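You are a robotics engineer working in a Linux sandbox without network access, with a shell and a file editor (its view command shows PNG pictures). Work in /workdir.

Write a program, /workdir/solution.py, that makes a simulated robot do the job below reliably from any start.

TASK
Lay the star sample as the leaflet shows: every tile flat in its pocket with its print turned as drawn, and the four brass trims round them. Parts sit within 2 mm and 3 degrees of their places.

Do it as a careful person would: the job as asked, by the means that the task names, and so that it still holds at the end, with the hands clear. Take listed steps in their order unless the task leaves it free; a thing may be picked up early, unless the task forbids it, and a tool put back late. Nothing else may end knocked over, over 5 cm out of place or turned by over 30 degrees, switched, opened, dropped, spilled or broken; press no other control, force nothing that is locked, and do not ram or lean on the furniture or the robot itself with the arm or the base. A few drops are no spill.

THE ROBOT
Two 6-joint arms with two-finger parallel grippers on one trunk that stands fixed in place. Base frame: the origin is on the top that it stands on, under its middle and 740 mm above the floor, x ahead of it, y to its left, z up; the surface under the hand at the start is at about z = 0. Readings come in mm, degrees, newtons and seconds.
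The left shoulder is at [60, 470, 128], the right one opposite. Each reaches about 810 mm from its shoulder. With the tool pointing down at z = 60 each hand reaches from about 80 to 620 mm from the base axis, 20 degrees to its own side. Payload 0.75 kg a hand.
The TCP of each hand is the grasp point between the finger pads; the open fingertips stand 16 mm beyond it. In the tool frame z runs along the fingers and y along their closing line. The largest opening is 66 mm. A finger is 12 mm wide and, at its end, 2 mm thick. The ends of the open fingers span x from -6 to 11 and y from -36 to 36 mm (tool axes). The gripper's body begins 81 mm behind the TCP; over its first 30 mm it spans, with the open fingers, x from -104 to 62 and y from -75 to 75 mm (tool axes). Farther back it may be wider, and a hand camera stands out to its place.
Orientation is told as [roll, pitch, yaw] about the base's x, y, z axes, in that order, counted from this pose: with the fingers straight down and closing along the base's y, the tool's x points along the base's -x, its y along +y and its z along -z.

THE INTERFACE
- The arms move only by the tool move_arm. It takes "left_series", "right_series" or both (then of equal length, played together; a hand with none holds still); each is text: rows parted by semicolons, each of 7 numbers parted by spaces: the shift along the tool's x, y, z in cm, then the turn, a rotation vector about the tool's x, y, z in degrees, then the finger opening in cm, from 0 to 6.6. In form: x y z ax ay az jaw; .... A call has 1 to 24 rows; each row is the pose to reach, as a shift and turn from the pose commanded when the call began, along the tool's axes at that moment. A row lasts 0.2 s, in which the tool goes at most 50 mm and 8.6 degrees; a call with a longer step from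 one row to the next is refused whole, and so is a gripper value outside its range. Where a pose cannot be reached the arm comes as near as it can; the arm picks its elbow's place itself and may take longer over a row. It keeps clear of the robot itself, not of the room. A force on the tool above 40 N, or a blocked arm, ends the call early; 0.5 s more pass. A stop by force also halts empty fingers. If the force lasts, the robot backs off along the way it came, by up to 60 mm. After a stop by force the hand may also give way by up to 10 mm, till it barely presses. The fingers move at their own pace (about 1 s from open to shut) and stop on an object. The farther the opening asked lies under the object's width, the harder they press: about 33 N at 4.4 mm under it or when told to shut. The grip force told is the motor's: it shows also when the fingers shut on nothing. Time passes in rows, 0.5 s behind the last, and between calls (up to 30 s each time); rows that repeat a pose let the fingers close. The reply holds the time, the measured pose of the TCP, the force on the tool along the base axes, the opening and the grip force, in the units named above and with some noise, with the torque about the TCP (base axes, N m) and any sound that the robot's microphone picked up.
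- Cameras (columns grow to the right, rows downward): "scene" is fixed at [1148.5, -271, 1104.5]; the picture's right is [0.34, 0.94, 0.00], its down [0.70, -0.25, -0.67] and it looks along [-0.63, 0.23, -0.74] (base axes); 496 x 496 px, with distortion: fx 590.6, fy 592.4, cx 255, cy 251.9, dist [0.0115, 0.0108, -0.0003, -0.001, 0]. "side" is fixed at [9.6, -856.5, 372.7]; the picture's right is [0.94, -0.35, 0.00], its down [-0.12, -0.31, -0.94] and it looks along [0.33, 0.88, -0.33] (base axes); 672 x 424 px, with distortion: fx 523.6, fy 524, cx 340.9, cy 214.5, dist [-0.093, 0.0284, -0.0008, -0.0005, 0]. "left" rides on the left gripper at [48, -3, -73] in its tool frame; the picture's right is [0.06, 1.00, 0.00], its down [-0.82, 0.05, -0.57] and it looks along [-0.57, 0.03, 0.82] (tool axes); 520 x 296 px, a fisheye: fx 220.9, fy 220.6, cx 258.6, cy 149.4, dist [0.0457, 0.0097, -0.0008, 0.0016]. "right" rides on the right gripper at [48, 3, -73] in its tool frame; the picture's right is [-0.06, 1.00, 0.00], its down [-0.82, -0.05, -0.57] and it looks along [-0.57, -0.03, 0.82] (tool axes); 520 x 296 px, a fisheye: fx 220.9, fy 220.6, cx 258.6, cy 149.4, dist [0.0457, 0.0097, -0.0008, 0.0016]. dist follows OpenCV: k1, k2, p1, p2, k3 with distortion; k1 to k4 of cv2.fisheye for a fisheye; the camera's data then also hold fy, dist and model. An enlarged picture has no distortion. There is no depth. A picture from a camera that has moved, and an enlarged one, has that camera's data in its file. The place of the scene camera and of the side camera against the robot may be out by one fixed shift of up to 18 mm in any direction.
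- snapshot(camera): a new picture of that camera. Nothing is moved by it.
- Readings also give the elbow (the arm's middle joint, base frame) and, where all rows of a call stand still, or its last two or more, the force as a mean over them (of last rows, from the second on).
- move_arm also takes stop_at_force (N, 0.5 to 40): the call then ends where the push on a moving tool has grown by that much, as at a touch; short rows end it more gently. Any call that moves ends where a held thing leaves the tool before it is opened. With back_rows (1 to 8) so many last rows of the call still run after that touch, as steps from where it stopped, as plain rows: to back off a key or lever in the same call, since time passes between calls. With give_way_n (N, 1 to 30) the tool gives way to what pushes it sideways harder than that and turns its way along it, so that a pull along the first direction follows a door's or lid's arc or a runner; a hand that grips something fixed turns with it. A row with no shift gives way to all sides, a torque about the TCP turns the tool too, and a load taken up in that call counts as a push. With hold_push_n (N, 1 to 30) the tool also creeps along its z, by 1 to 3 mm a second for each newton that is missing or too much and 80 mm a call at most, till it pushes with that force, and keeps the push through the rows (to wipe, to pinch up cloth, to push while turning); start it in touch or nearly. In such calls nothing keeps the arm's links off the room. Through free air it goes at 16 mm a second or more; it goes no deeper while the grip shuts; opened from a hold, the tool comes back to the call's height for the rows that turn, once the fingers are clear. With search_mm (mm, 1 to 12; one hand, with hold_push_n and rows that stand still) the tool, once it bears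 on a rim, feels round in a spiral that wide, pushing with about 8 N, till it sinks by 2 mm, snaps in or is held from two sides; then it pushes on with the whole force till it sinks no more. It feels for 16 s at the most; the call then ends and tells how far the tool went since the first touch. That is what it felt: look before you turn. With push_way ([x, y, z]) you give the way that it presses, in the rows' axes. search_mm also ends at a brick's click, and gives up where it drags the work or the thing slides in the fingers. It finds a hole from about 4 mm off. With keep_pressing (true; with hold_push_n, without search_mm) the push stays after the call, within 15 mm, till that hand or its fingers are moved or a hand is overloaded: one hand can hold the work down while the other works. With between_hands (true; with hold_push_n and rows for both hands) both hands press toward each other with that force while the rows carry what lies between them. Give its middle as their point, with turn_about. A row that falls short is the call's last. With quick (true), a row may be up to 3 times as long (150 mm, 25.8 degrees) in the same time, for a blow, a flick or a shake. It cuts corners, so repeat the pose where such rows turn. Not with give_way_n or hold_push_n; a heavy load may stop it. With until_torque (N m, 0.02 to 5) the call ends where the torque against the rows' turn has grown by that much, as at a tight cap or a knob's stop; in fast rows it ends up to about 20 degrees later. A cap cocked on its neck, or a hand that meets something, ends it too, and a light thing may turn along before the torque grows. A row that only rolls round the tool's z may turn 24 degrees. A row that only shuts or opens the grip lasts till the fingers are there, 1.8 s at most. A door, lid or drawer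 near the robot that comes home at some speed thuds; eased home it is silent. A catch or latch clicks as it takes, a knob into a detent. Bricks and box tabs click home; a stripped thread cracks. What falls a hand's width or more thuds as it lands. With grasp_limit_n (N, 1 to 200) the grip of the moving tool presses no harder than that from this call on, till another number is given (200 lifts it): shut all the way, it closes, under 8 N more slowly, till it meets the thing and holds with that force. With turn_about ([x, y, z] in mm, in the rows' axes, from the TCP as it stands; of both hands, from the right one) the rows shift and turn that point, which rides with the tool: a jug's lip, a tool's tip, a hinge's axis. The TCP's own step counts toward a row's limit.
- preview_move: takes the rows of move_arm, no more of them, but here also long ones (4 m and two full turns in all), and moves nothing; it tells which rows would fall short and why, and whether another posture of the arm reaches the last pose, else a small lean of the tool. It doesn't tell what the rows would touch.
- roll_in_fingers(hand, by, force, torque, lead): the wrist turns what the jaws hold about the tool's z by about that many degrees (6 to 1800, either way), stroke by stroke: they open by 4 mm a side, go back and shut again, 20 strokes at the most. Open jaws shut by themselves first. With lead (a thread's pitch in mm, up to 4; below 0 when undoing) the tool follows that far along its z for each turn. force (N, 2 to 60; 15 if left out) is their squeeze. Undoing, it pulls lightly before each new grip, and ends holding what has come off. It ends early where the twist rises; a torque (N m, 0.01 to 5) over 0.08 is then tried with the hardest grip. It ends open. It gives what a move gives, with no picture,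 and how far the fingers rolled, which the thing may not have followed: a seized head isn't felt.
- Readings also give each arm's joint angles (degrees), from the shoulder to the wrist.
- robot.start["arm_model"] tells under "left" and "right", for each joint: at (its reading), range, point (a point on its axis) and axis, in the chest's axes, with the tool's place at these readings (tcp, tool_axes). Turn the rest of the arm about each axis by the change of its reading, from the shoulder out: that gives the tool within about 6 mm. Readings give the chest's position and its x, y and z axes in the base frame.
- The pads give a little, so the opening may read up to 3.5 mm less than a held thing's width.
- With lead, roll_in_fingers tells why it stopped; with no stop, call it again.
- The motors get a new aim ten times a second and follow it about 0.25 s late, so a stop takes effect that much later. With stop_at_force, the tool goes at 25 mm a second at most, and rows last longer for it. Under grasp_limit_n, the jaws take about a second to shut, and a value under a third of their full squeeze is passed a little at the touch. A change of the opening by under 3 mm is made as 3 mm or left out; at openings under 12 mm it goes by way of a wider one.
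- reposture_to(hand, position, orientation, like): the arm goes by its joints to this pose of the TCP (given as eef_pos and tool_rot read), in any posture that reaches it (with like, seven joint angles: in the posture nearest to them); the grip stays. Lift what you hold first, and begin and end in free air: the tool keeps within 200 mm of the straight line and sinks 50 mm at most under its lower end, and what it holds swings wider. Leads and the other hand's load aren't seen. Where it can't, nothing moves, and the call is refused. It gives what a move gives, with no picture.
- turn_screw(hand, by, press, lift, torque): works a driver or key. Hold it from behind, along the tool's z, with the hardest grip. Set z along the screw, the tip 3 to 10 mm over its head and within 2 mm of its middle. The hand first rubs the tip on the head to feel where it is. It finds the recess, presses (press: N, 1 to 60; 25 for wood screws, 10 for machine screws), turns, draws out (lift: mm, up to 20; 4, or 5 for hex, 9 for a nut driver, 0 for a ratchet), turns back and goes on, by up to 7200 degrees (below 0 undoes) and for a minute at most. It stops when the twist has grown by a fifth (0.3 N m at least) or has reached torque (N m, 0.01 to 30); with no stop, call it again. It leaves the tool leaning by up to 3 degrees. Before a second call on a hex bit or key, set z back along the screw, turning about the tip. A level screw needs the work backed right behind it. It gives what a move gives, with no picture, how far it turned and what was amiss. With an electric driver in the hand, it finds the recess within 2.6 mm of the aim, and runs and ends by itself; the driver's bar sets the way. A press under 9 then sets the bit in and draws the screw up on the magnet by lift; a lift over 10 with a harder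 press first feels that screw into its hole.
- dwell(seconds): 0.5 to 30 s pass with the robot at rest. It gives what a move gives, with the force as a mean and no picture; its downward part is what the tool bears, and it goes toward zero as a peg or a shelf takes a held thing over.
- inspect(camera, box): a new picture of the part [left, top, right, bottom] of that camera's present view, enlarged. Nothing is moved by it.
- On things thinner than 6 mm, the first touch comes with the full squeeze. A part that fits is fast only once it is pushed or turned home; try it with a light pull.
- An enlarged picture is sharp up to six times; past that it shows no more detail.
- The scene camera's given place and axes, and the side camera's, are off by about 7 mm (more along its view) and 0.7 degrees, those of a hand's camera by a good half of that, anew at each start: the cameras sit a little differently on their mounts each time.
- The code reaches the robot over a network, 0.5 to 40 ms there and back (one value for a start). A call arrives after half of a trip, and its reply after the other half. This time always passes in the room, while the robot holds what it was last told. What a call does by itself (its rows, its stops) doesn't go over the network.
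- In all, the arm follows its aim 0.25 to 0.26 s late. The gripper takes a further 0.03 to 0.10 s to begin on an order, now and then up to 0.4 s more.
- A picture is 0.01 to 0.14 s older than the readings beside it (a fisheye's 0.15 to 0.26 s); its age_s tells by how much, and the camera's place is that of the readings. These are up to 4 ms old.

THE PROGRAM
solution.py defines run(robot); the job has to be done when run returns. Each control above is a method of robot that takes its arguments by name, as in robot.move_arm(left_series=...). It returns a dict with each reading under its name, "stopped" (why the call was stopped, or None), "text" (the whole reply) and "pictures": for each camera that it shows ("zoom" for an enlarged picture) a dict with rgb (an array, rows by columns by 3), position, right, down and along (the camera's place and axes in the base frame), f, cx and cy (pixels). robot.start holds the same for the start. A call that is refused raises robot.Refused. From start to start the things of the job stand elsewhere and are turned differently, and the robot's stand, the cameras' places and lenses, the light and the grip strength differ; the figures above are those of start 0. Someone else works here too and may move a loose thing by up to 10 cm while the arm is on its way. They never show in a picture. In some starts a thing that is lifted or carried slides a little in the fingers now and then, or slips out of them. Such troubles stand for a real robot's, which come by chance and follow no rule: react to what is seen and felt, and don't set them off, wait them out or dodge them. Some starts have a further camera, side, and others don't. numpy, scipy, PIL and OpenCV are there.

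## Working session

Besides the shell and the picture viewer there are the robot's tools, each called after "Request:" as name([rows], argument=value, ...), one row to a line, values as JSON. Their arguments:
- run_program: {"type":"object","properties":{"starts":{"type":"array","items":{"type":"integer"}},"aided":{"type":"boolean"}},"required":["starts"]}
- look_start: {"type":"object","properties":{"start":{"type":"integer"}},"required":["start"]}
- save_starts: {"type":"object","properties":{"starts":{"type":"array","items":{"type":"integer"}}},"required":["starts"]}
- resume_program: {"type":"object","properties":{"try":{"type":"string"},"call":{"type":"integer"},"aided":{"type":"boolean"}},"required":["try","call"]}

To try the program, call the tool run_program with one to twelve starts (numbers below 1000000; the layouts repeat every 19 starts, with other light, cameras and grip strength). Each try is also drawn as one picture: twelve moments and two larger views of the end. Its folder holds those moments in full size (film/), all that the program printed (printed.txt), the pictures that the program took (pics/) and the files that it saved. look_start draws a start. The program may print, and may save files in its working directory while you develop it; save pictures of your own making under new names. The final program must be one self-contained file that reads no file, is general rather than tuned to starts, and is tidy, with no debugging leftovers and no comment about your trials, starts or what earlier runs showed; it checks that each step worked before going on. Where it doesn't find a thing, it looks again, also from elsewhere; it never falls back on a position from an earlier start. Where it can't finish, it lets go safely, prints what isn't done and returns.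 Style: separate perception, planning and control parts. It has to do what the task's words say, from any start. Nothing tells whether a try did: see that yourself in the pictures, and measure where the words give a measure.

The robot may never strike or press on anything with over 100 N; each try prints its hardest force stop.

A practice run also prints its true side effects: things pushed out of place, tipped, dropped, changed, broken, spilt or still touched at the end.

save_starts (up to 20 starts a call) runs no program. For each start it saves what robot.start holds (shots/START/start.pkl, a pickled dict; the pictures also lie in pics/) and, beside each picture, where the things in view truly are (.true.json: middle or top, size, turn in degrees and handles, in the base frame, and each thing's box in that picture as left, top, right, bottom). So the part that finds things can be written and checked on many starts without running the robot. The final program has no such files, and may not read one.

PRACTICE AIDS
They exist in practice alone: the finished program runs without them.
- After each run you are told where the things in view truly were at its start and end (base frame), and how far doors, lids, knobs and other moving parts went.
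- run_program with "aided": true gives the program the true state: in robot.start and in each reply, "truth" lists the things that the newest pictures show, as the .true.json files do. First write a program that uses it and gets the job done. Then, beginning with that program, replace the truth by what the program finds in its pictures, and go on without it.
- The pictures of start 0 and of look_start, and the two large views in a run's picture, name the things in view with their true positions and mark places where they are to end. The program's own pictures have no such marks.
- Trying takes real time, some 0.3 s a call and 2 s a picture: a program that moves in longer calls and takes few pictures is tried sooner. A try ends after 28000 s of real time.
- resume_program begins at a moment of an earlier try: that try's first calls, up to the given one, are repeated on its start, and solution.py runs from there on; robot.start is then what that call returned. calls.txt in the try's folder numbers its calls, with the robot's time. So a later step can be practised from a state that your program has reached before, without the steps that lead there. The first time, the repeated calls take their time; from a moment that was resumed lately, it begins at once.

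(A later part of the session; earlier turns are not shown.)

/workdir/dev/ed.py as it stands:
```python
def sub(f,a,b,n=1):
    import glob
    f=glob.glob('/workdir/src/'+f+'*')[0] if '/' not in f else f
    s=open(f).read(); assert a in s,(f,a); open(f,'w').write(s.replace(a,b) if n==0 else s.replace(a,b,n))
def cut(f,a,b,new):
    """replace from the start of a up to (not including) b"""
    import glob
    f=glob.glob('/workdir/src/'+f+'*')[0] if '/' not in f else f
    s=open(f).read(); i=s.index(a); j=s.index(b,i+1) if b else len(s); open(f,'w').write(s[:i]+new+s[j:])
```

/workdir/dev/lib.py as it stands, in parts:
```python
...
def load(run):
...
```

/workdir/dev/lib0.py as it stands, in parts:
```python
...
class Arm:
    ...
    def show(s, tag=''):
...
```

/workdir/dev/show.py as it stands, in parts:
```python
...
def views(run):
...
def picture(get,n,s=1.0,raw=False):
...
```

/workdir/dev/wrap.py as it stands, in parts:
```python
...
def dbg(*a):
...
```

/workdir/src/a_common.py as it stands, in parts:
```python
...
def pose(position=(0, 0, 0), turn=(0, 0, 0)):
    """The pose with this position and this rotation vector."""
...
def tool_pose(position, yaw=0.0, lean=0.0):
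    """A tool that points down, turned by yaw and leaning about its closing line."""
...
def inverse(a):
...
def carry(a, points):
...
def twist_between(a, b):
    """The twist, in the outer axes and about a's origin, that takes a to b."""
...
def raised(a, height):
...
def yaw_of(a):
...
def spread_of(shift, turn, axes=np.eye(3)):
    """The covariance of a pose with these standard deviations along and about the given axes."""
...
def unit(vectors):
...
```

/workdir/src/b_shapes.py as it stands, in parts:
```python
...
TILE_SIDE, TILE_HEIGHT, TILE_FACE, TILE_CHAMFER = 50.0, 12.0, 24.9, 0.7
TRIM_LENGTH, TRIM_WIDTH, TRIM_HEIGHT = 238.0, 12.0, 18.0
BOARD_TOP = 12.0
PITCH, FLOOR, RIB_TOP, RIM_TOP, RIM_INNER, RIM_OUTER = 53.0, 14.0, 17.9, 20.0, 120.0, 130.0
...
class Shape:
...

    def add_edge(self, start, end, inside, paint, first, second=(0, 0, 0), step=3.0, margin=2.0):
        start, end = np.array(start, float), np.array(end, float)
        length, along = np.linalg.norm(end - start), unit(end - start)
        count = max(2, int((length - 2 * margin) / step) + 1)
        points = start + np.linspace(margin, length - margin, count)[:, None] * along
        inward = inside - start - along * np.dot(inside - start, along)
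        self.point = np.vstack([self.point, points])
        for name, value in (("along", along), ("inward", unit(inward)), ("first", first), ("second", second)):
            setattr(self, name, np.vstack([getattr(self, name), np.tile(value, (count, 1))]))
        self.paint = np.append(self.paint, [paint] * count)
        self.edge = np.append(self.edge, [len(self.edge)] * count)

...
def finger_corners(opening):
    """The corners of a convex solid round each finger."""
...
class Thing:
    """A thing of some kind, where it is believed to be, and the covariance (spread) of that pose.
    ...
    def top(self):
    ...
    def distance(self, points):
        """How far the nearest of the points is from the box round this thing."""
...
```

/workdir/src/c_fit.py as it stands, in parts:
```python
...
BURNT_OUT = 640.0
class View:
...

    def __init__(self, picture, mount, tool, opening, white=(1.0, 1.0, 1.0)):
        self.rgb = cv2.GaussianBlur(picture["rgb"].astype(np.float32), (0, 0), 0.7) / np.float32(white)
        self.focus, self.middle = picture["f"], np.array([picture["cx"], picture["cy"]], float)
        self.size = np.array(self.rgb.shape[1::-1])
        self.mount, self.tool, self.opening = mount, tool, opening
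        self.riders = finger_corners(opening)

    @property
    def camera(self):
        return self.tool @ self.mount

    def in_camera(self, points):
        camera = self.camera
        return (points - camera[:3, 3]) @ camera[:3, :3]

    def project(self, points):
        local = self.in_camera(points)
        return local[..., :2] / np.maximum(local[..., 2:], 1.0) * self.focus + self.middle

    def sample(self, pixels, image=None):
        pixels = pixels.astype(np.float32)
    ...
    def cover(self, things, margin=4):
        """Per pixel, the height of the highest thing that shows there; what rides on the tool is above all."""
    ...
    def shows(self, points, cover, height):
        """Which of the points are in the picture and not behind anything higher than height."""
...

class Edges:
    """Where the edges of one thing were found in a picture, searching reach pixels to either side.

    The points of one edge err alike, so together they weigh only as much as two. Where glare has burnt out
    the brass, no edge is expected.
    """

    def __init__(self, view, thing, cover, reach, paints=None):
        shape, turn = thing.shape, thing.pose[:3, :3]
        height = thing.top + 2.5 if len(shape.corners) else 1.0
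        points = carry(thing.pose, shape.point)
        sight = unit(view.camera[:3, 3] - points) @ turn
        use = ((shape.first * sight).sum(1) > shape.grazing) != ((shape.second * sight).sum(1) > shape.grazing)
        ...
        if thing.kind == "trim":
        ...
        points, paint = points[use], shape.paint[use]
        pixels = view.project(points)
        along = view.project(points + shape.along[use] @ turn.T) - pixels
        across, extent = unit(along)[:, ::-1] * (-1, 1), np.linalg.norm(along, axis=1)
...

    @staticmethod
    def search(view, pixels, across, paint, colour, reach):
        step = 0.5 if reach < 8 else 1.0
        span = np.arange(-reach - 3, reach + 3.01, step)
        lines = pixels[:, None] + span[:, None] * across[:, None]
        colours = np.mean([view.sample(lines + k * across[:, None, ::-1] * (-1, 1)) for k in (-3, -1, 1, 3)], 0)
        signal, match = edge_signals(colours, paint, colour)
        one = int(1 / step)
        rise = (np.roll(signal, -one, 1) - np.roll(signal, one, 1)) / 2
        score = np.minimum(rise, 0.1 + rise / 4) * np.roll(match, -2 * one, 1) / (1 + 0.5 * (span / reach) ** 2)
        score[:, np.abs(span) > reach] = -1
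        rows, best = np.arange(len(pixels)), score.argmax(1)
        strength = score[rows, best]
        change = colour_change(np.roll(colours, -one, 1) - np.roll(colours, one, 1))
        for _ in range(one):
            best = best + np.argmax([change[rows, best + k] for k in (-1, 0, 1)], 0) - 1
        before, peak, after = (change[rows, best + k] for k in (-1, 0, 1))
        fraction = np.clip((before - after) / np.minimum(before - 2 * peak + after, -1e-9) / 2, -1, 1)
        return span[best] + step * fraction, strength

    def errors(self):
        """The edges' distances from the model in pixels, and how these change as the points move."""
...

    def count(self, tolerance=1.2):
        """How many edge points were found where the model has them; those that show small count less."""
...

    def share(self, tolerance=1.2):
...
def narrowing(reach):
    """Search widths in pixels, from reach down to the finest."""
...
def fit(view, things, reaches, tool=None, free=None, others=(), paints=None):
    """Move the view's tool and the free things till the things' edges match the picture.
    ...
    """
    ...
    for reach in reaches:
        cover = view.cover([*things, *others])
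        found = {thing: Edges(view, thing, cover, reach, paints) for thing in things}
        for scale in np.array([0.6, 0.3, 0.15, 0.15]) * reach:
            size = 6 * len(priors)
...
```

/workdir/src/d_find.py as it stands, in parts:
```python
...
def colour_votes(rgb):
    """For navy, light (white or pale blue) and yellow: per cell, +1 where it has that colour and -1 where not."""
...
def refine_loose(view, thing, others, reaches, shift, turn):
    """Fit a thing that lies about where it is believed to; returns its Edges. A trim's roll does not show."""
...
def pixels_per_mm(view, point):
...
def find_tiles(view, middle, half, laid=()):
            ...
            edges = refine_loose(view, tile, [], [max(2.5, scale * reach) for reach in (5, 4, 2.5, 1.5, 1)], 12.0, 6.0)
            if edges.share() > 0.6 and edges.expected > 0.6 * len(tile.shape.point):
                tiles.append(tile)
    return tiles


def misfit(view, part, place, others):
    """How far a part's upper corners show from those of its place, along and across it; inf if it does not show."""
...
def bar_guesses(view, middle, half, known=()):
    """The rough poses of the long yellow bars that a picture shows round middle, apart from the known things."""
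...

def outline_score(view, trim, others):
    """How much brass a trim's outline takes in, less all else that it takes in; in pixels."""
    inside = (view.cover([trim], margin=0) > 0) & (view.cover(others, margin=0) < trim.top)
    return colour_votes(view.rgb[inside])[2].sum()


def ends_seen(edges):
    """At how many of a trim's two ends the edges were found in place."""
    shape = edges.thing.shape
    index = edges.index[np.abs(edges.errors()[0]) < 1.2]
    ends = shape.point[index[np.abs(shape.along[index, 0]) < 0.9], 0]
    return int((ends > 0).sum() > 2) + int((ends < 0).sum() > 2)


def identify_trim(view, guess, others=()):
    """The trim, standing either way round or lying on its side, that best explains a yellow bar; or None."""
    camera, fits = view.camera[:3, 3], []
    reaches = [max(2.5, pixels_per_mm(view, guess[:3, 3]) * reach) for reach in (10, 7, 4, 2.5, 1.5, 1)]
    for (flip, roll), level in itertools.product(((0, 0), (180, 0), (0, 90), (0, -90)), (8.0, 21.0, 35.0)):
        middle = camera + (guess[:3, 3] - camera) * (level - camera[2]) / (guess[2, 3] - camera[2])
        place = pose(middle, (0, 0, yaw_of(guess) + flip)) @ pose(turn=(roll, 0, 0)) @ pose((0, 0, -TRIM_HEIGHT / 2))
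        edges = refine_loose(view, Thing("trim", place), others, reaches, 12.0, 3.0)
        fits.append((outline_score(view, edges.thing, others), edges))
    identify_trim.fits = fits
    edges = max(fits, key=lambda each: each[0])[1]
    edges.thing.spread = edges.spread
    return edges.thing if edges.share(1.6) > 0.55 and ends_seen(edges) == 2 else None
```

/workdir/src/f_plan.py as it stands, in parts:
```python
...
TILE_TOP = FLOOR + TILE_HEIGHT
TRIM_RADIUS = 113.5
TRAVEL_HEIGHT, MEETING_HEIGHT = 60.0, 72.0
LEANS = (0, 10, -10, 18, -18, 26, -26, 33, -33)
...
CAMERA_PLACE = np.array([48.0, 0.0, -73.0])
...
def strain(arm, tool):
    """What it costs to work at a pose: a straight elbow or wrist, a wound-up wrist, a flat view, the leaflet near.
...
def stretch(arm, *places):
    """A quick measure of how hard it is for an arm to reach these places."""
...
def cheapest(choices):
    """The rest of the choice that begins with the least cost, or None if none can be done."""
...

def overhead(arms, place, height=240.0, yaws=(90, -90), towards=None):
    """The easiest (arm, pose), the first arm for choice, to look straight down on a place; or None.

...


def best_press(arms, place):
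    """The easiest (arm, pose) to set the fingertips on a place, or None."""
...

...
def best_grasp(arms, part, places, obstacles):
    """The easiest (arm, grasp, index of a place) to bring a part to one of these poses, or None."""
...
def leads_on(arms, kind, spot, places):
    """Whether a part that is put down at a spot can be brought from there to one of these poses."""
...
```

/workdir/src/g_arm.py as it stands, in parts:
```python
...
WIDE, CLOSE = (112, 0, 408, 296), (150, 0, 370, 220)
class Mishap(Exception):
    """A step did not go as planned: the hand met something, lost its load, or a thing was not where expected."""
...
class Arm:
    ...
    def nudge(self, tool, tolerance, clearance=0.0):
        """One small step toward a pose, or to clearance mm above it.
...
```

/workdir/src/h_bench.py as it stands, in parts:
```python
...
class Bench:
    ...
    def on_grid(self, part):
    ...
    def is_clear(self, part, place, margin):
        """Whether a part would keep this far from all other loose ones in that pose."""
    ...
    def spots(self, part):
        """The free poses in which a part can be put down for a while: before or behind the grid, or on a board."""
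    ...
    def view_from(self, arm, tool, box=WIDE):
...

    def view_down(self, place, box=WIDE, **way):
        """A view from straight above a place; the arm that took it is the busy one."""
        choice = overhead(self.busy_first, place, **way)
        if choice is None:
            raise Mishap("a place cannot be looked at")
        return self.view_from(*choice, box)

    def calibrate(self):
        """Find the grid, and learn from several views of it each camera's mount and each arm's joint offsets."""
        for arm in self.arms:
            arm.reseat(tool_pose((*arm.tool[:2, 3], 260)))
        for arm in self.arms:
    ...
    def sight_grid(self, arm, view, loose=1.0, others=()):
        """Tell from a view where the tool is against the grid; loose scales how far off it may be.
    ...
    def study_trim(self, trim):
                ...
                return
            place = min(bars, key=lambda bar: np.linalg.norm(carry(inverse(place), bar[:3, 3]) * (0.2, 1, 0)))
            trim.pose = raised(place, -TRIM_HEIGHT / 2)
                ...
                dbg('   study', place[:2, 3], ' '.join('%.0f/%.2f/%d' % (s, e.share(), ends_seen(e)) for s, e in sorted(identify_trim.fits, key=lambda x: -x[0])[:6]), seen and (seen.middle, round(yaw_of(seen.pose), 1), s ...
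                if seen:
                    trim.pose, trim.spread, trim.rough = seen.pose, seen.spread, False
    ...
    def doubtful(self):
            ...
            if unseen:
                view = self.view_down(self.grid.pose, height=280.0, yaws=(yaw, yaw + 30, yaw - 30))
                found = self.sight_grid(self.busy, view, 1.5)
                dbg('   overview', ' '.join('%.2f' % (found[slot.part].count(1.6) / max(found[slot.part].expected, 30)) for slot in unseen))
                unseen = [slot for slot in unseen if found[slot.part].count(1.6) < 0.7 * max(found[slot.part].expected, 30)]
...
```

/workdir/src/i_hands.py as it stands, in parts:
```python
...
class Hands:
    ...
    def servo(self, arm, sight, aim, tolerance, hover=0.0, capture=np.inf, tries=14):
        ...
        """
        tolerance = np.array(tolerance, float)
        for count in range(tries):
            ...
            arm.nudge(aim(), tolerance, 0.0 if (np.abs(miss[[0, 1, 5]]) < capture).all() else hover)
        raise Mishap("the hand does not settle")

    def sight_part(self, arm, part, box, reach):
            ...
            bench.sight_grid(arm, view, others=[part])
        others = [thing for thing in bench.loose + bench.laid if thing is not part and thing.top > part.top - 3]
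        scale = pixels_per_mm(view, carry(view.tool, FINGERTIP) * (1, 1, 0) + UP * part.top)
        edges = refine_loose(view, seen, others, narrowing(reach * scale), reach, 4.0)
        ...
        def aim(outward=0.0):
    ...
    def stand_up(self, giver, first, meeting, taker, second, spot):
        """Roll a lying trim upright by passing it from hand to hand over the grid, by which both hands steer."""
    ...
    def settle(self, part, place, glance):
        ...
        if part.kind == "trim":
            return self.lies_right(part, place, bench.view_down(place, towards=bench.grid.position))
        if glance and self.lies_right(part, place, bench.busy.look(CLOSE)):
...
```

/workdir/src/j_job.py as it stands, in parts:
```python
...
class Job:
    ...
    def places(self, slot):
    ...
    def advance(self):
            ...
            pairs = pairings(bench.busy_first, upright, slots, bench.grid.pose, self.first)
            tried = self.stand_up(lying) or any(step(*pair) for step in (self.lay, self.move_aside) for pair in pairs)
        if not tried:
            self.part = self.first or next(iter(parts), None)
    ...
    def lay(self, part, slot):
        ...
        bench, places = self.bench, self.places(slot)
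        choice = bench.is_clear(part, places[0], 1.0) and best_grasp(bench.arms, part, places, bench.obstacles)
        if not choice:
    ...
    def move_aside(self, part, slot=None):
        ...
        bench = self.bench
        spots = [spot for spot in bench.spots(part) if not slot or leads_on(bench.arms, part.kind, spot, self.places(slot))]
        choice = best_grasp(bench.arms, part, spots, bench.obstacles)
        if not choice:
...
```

View /workdir/view/a.png

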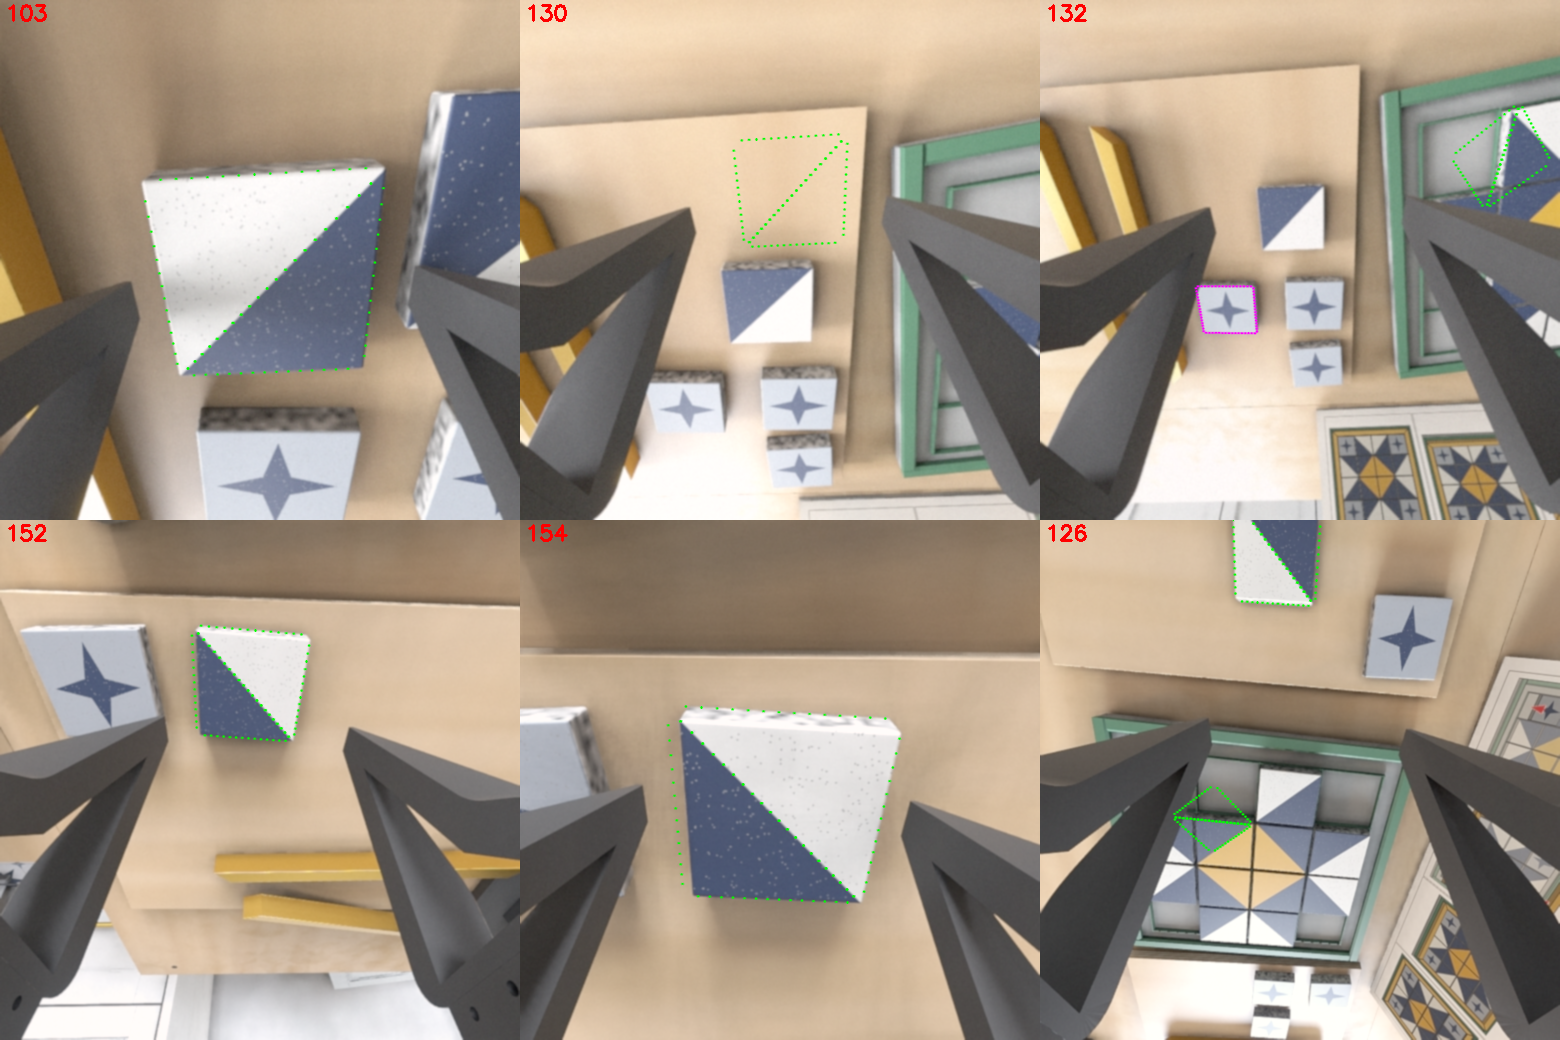

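```bash
cd /workdir/dev; rm -rf src_v3; cp -r ../src src_v3; cat > e1.py <<'E'
from ed import *
cut('c_','class Edges:','        pixels = view.project(points)\n        along','''class Edges:
    """Where the edges of one thing were found in a picture, searching reach pixels to either side.

    The points of one edge err alike, so together they weigh only as much as two.
    """

    def __init__(self, view, thing, cover, reach, paints=None):
        shape, turn = thing.shape, thing.pose[:3, :3]
        height = thing.top + 2.5 if len(shape.corners) else 1.0
        use = self.to_expect(view, thing, cover, height, reach) & np.isin(shape.paint, paints or shape.paint)
        points, paint = carry(thing.pose, shape.point[use]), shape.paint[use]
''')
sub('c_','''    @staticmethod
    def search(''','''    @staticmethod
    def to_expect(view, thing, cover, height, reach):
        """Which edge points should show.

        Brass has no edge against brass or under glare. A side in bright light is as white as the print, so a
        wide search would take its foot for its top.
        """
        shape, points = thing.shape, carry(thing.pose, thing.shape.point)
        sight = unit(view.camera[:3, 3] - points) @ thing.pose[:3, :3]
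        use = ((shape.first * sight).sum(1) > shape.grazing) != ((shape.second * sight).sum(1) > shape.grazing)
        if thing.kind == "trim":
            inside = view.project(carry(thing.pose, shape.point + 3 * shape.inward))
            use, height = use & (view.sample(inside[None])[0].sum(1) < BURNT_OUT), np.maximum(points[:, 2] - 1, 0)
        if thing.kind == "point" and reach > 5:
            use &= (shape.paint != "light") | ((shape.inward * sight).sum(1) > 0) | ~shape.square
        return use & view.shows(points, cover, height)

    @staticmethod
    def search(''')
sub('c_','''    def count(self''','''    def in_place(self, tolerance=1.2):
        """The indices of the shape's points whose edges were found where the model has them."""
        return self.index[np.abs(self.errors()[0]) < tolerance]

    def count(self''')
cut('c_','        cover = view.cover([*things, *others])','        for scale in','''        found, cover = {}, view.cover([*things, *others])
        for thing in things:
            rest = [each for each in (*things, *others) if each is not thing]
            found[thing] = Edges(view, thing, view.cover(rest, 2) if thing.kind == "trim" else cover, reach, paints)
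''')
sub('b_','''    def add_edge(self''','''    @property
    def square(self):
        """Which points lie on edges that run along an axis."""
        return np.abs(self.along).max(1) > 0.9

    def add_edge(self''')
sub('d_','''            if edges.share() > 0.6 and edges.expected > 0.6 * len(tile.shape.point):
''','''            found = edges.in_place()
            sides = np.bincount(tile.shape.edge[found[tile.shape.square[found]]])
            if edges.share() > 0.6 and (sides > 6).sum() >= 3:
''')
cut('d_','def outline_score',None,'''def outline_score(view, trim, others):
    """How much brass a trim's outline takes in beside the other trims, less all else that it takes in; in pixels."""
    inside = (view.cover([trim], margin=0) > 0) & (view.cover(others, margin=1) == 0)
    return colour_votes(view.rgb[inside])[2].sum()


def shows_ends(edges, others):
    """Whether each end of a trim was found in place, or else meets another trim."""
    trim, found = edges.thing, edges.in_place()
    ends = trim.shape.point[found[np.abs(trim.shape.along[found, 0]) < 0.9], 0]
    mitres = {sign: carry(trim.pose, [(sign * TRIM_RADIUS, 0, TRIM_HEIGHT / 2)]) for sign in (1, -1)}
    return all((sign * ends > 0).sum() > 2 or any(other.distance(mitre) < 3 for other in others)
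               for sign, mitre in mitres.items())


def identify_trim(view, guess, others=(), may_lean=False):
    """The trim that best explains a yellow bar, or None.

    It stands either way round or lies on its side; in the grid it may also lean, with one edge up on a rib.
    """
    camera, fits = view.camera[:3, 3], []
    reaches = [max(2.5, pixels_per_mm(view, guess[:3, 3]) * reach) for reach in (10, 7, 4, 2.5, 1.5, 1)]
    ways = [(0, 90), (0, -90), *itertools.product((0, 180), (0, 23, -23) if may_lean else (0,))]
    for (flip, roll), level in itertools.product(ways, (8.0, 21.0, 35.0)):
        middle = camera + (guess[:3, 3] - camera) * (level - camera[2]) / (guess[2, 3] - camera[2])
        place = pose(middle, (0, 0, yaw_of(guess) + flip)) @ pose(turn=(roll, 0, 0)) @ pose((0, 0, -TRIM_HEIGHT / 2))
        edges = refine_loose(view, Thing("trim", place), others, reaches, 12.0, 3.0)
        fits.append((outline_score(view, edges.thing, others) * (3 + edges.share()), edges))
    identify_trim.fits = fits
    edges = max(fits, key=lambda each: each[0])[1]
    edges.thing.spread = edges.spread
    return edges.thing if edges.share(1.6) > 0.55 and shows_ends(edges, others) else None


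''')
sub('f_','TRIM_RADIUS = 113.5\n','')
sub('b_','TRIM_LENGTH, TRIM_WIDTH, TRIM_HEIGHT = 238.0, 12.0, 18.0','TRIM_LENGTH, TRIM_WIDTH, TRIM_HEIGHT, TRIM_RADIUS = 238.0, 12.0, 18.0, 113.5')
cut('f_','def overhead','def best_press','''def overhead(arms, place, height=240.0, yaws=(90, -90), towards=None, slants=(0, 14, -14)):
    """The easiest (arm, pose), the first arm for choice, to look down on a place, straight if it can be; or None.

    With the usual yaws the place's x runs across the picture. The view opens to the side of towards, if it can.
    """
    choices = []
    for (order, arm), yaw, lean, slant in itertools.product(enumerate(arms), yaws, (10, 18, 2, -8), slants):
        camera = tool_pose(place[:3, 3], yaw_of(place) + yaw, slant) @ pose((0, 0, place[2, 3] - height), (0, lean, 0))
        tool = camera @ pose(-CAMERA_PLACE)
        away = towards is not None and tool[:2, 0] @ (towards - place[:3, 3])[:2] > 0
        cost = strain(arm, tool) + stretch(arm, place) + abs(lean - 10) / 6 + abs(slant) / 2 + 4 * away + order
        choices.append((cost, arm, tool))
    return cheapest(choices)


''')
cut('h_','    def view_down','    def calibrate','''    def view_down(self, place, box=WIDE, **way):
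        """A view from above a place, set right by the grid if the place is on it; the busy arm took it."""
        choice = overhead(self.busy_first, place, **way)
        if choice is None:
            raise Mishap("a place cannot be looked at")
        view = self.view_from(*choice, box)
        if np.abs(carry(inverse(self.grid.pose), place[:3, 3])[:2]).max() < RIM_OUTER:
            view.landmarks = self.sight_grid(self.busy, view, 1.5)
        return view

''')
cut('h_','            place = min(bars, key','                if seen:','''            aimed, place = place, min(bars, key=lambda bar: np.linalg.norm(carry(inverse(place), bar[:3, 3]) * (0.2, 1, 0)))
            trim.pose = raised(place, -TRIM_HEIGHT / 2)
            if (np.abs(carry(inverse(place), aimed[:3, 3])[:2]) < (25, 11)).all():
                seen = identify_trim(view, place, known, self.on_grid(trim))
                dbg('   study', place[:2, 3], ' '.join('%.0f/%.2f/%d/%.0f' % (s / 4, e.share(), shows_ends(e, known), np.degrees(np.arctan2(e.thing.pose[2, 1], e.thing.pose[2, 2]))) for s, e in sorted(identify_trim.fits, key=lambda x: -x[0])[:6]), seen and (seen.middle, round(yaw_of(seen.pose), 1), seen.pose[2, :3]))
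''')
sub('h_','''                view = self.view_down(self.grid.pose, height=280.0, yaws=(yaw, yaw + 30, yaw - 30))
                found = self.sight_grid(self.busy, view, 1.5)
''','''                found = self.view_down(self.grid.pose, height=280.0, yaws=(yaw, yaw + 30, yaw - 30)).landmarks
''')
sub('c_','        self.riders = finger_corners(opening)\n','        self.riders, self.landmarks = finger_corners(opening), {}\n')
sub('i_','        others = [thing for thing in bench.loose + bench.laid if thing is not part and thing.top > part.top - 3]\n','        others = [thing for thing in bench.loose + bench.laid if thing is not part]\n')
sub('i_','bench.view_down(place, towards=bench.grid.position))','bench.view_down(place, towards=bench.grid.position, slants=(14, -14)))')
cut('i_','        tolerance = np.array(tolerance, float)','        raise Mishap("the hand does not settle")','''        tolerance, hovers, held_up = np.array(tolerance, float), True, 0
        for count in range(tries):
            self.note = ''
            sight()
            miss = arm.miss(aim())
            dbg('      miss', miss, self.note)
            if (np.abs(miss) <= tolerance * (1 + count / tries)).all():
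                return
            held_up = held_up + 1 if miss[2] < -3 and not hovers else 0
            if held_up == 2:
                raise Mishap("the hand has come down on something")
            hovers = (np.abs(miss[[0, 1, 5]]) >= capture).any()
            arm.nudge(aim(), tolerance, hover * hovers)
''')
sub('j_','''        spots = [spot for spot in bench.spots(part) if not slot or leads_on(bench.arms, part.kind, spot, self.places(slot))]
''','''        spots = [spot for spot in bench.spots(part) if not slot or leads_on(bench.arms, part.kind, spot, self.places(slot))]
''')
sub('j_','''            tried = self.stand_up(lying) or any(step(*pair) for step in (self.lay, self.move_aside) for pair in pairs)
''','''            pairs = [(part, slot) for part, slot in pairs if bench.is_clear(part, self.places(slot)[0], 1.0)]
            tried = self.stand_up(lying) or any(step(*pair) for step in (self.lay, self.move_aside) for pair in pairs)
''')
sub('j_','choice = bench.is_clear(part, places[0], 1.0) and best_grasp(','choice = best_grasp(')
E
python3 e1.py; cat > t13.py <<'E'
from show import *
# on-grid identification and seated check on recorded views
def laid_at(run,call):
    S=pickle.load(open(glob.glob('/workdir/runs/'+run)[0]+'/states.pkl','rb')); d=pickle.loads(S[max(k for k in S if k<=call)])
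    return d['grid'],[Thing(x[0],x[1]) for x in d['laid'] if x]
class B(Bench):
    def __init__(s): pass
class A:
    def locate(s,t): pass
for run,call,slot,ns in (('024_start3',470,0,(197,199,203,206,207,208,209)),('024_start6',482,0,(201,203,204,207)),('024_start12',470,1,(196,198,199,200,201,202,205)),('024_start7',510,0,(216,218,220,221,222,234,238,243)),('024_start7',630,0,(264,266,267,268)),('024_start7',670,3,(282,))):
    get,N=views(run); G,laid=laid_at(run,call); place=G@pose(turn=(0,0,90*slot))@pose((0,113.5,14))
    for n in ns:
        v,f=get(n); grid=Thing('grid',G); fit(v,[grid,*laid],narrowing(12),spread_of(5,1.2)); known=[t for t in laid if t.kind=='trim']
        bars=bar_guesses(v,place[:3,3],180,known); bar=min(bars,key=lambda b:np.linalg.norm(b[:3,3]-place[:3,3]))
        t=identify_trim(v,bar,known,True); p=Thing('trim',place); off=misfit(v,p,place,laid)
        print(run,n,'cam',carry(inverse(place),v.camera[:3,3]).round(),'misfit',off,t and twist_between(np.eye(4),inverse(place)@t.pose),' '.join('%.0f/%.2f/%d/%.0f' % (s / 4, e.share(), shows_ends(e, known), np.degrees(np.arctan2(e.thing.pose[2, 1], e.thing.pose[2, 2]))) for s, e in sorted(identify_trim.fits, key=lambda x: -x[0])[:5]))
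E
python3 t13.py
```

```text
024_start3 197 cam [ -1.  -8. 217.] misfit [inf inf] [ -0.39  -1.48   2.84 -23.     0.06  -0.13] 11233/0.85/1/-23 10473/0.70/1/-90 9635/0.60/0/23 9603/0.55/0/-23 9578/0.63/0/-23
024_start3 199 cam [ -3.  -4. 216.] misfit [inf inf] [ -0.4   -1.47   2.91 -23.     0.06  -0.13] 10994/0.85/1/-23 9508/0.52/1/-90 9393/0.58/0/-23 9372/0.53/1/23 9253/0.55/1/-23
024_start3 203 cam [ -2.  -4. 216.] misfit [inf inf] [ -0.41  -1.45   2.91 -23.    -0.    -0.13] 10743/0.81/1/-23 9991/0.62/1/-90 9294/0.53/1/23 9226/0.54/1/23 9091/0.55/0/-23
024_start3 206 cam [  0.  -2. 216.] misfit [inf inf] [ -0.33  -1.27   3.28 -23.     0.05  -0.12] 10603/0.77/1/-23 10299/0.70/1/-23 9642/0.65/0/90 9276/0.47/1/-90 9210/0.55/1/23
024_start3 207 cam [  0.  -2. 217.] misfit [inf inf] [ -0.33  -1.45   2.88 -23.     0.09  -0.12] 10465/0.76/1/-23 9418/0.53/1/-90 9146/0.53/1/23 8354/0.41/0/-23 8054/0.49/1/-23
024_start3 208 cam [  1.  13. 218.] misfit [inf inf] [ -0.48  -1.26   3.36 -23.     0.04  -0.13] 8703/0.56/1/-23 8696/0.56/1/-23 8500/0.48/1/23 8268/0.45/0/90 8259/0.46/0/90
024_start3 209 cam [ -2.  -2. 217.] misfit [inf inf] [ -0.34  -1.41   2.93 -23.     0.06  -0.12] 10184/0.73/1/-23 9133/0.54/1/23 9114/0.49/1/-90 8156/0.42/0/-23 8145/0.48/1/-23
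024_start6 201 cam [ -3.   4. 228.] misfit [inf inf] [  1.48  -6.5   11.61 -90.    -0.56   0.24] 9109/0.90/1/-90 9006/0.86/1/-23 8942/0.88/0/90 8844/0.80/1/-23 8413/0.78/0/90
024_start6 203 cam [ -3.   8. 226.] misfit [inf inf] [  1.87  -6.45  11.14 -90.    -0.6    0.16] 8747/0.86/1/-90 8668/0.85/1/-23 8550/0.79/1/-23 8484/0.83/0/90 8382/0.77/0/90
024_start6 204 cam [ -6.   7. 227.] misfit [inf inf] [  2.67  -6.4   10.72 -90.    -0.51   0.19] 8682/0.87/1/-90 8570/0.86/1/-23 8552/0.78/1/-23 8550/0.83/0/90 7914/0.58/0/90
024_start6 207 cam [ -7.   8. 226.] misfit [inf inf] [  2.42  -6.4   10.92 -90.    -0.53   0.16] 8772/0.85/1/-90 8763/0.83/1/-23 8698/0.86/1/-23 8559/0.82/0/90 8268/0.76/0/-23
024_start12 196 cam [ -1.  -0. 222.] misfit [2.5  0.62] [ 2.02 -0.16  0.83  0.    0.1  -0.11] 6933/0.99/1/0 6831/0.70/1/0 6758/0.82/0/-0 6662/0.93/1/0 6299/0.77/0/-23
024_start12 198 cam [  4.   1. 222.] misfit [2.24 0.86] [ 1.44 -0.18 -0.2  -0.   -0.04 -0.23] 6972/0.98/1/-0 6814/0.79/0/0 6748/0.88/0/0 6517/0.91/1/0 6464/0.69/0/0
024_start12 199 cam [  8.  -2. 222.] misfit [2.18 0.89] [ 5.96 -0.03  8.19 -0.   -0.14 -0.18] 6889/0.89/1/-0 6838/0.97/1/0 6706/0.82/0/-0 6446/0.80/0/-0 6426/0.88/0/23
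024_start12 200 cam [  5.   2. 222.] misfit [2.2  0.94] [ 6.17  0.14  8.65 -0.   -0.12 -0.27] 6943/0.88/1/-0 6932/0.96/1/0 6775/0.81/0/-0 6469/0.86/0/-23 6372/0.82/1/23
024_start12 201 cam [  0.   1. 220.] misfit [0.89 0.51] [ 1.88 -0.14  1.14  0.    0.09 -0.12] 6934/0.98/1/0 6871/0.82/0/-0 6777/0.79/0/0 6748/0.73/1/0 6345/0.82/1/0
024_start12 202 cam [  2.   2. 222.] misfit [2.31 0.83] [ 5.97  0.22  8.58 -0.   -0.1  -0.25] 6994/0.88/1/-0 6803/0.80/0/-0 6788/0.95/1/0 6724/0.72/0/-0 6666/0.79/1/0
024_start12 205 cam [  0.   1. 221.] misfit [2.65 0.54] [ 1.91 -0.12  1.23 -0.   -0.11 -0.12] 6929/0.96/1/-0 6887/0.83/0/0 6683/0.78/1/-0 6333/0.74/0/23 6300/0.49/0/0
024_start7 216 cam [ -5.   4. 233.] misfit [0.75 0.47] [-1.75  0.22  2.15 -0.    0.12 -0.05] 6137/0.96/1/-0 6136/0.85/0/0 6119/0.83/0/0 5936/0.86/0/-0 5368/0.62/1/-23
024_start7 218 cam [ -5.   8. 231.] misfit [0.69 0.41] [ 0.14  0.19 -1.31 -0.    0.08 -0.05] 6190/0.98/1/-0 5980/0.83/0/0 5973/0.88/0/-0 5861/0.92/0/-0 5270/0.63/1/-23
024_start7 220 cam [  7.  -2. 232.] misfit [0.82 0.45] [-1.67  0.43  1.65 -0.    0.04 -0.07] 6156/0.97/1/-0 5971/0.83/0/0 5960/0.77/1/0 5904/0.81/0/0 5560/0.83/1/23
024_start7 221 cam [ -2.   5. 232.] misfit [0.62 0.33] None 6176/0.84/0/0 6166/0.96/1/-0 6010/0.82/0/0 6000/0.86/0/-0 5218/0.57/0/0
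024_start7 222 cam [ -3.   6. 232.] misfit [0.66 0.36] [ 0.14  0.19 -1.22 -0.    0.09 -0.05] 6086/0.98/1/-0 5955/0.82/0/0 5826/0.85/0/0 5790/0.87/0/-0 5240/0.58/1/-23
024_start7 234 cam [ -5.   4. 232.] misfit [0.39 0.32] None 6167/0.85/0/0 6142/0.96/1/-0 6087/0.85/0/0 6021/0.87/0/-0 5135/0.61/1/-23
024_start7 238 cam [  6.  -2. 232.] misfit [0.59 0.44] [-1.16  1.11  3.32 -0.    0.01  0.06] 6059/0.81/1/-0 5984/0.83/0/0 5936/0.97/1/0 5881/0.82/0/0 5639/0.80/1/23
024_start7 243 cam [ -2.   5. 233.] misfit [0.43 0.25] None 6268/0.86/0/0 6159/0.96/1/-0 6109/0.85/0/0 6026/0.87/0/-0 5222/0.60/1/-23
024_start7 264 cam [ -4.   6. 231.] misfit [0.23 0.52] [-1.25  0.45  2.91 -0.    0.14 -0.  ] 6275/0.96/1/-0 6111/0.86/0/-0 6031/0.83/0/0 5577/0.55/0/0 5271/0.70/0/0
024_start7 266 cam [  5.  -1. 231.] misfit [0.17 0.56] [-0.97  0.59  2.65 -0.    0.14  0.01] 6347/0.96/1/-0 6153/0.87/0/0 6099/0.83/0/0 6011/0.83/0/0 5562/0.77/0/-23
024_start7 267 cam [ -3.   5. 231.] misfit [0.24 0.34] [-1.25  0.44  3.   -0.    0.11  0.01] 6215/0.96/1/-0 6198/0.86/0/0 6095/0.83/0/0 6083/0.87/0/-0 5468/0.67/1/0
024_start7 268 cam [ -6.   5. 230.] misfit [0.21 0.39] [-1.2   0.46  2.94 -0.    0.11  0.03] 6172/0.93/1/-0 6169/0.86/0/0 6082/0.82/0/0 5531/0.50/0/0 5485/0.68/1/-23
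024_start7 282 cam [ -7.   8. 235.] misfit [0.11 0.55] [-0.05 -0.03  3.53 -0.    0.03 -0.17] 5134/0.89/1/-0 5094/0.94/1/-0 5076/0.81/0/0 4874/0.88/0/23 4844/0.85/1/-0
```

```bash
cd /workdir; ls; ls dev src runs | head -120; wc -l src/*.py
```

```text
__pycache__
dev
pics
runs
shots
solution.py
src
start0
view
dev:
an1.py
an2.py
an3.py
b.sh
base.py
c1.py
c2.py
e1.py
e10.py
e11.py
e2.py
e3.py
e4.py
e5.py
e6.py
e7.py
e8.py
e9.py
ed.py
f.sh
f1.py
fing.py
g1.pkl
g1.py
g1.txt
g2.py
gridfit0.py
j1.py
j2.pkl
j2.py
j3.py
j4.py
kin.py
lib.py
lib0.py
m1.py
m2.py
m3.py
mk019.py
mont.py
ms.py
multi.py
s1.py
show.py
src_v0
src_v1
src_v2
src_v3
st.py
st1.py
st10.py
st13.py
state.py
t1.py
t10.py
t11.py
t12.py
t13.py
t2.py
t3.py
t4.py
t5.py
t6.py
t7.py
t8.py
t9.py
u1.py
v1.py
wrap.py
x1.py
x2.py
x3.py
x4.py
x5.py
x6.py

runs:
002_start1
003_start0
004_start0
005_start0
006_start0
007_start0
008_start0
009_start1
009_start13
009_start14
009_start16
009_start17
009_start4
009_start8
009_start9
010_start9
011_start9
012_start9
013_start9
014_start1
015_start9
016_start9
017_start2
018_start2
019_start1
019_start10
019_start13
019_start3
020_start13
021_start13
022_start1
023_start10
023_start3
023_start5
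023_start6
024_start11
024_start12
024_start3
024_start6
024_start7
024_start9

  114 src/a_common.py
  188 src/b_shapes.py
  233 src/c_fit.py
  216 src/d_find.py
  108 src/e_kin.py
  235 src/f_plan.py
  177 src/g_arm.py
  261 src/h_bench.py
  231 src/i_hands.py
  174 src/j_job.py
 1937 total
```

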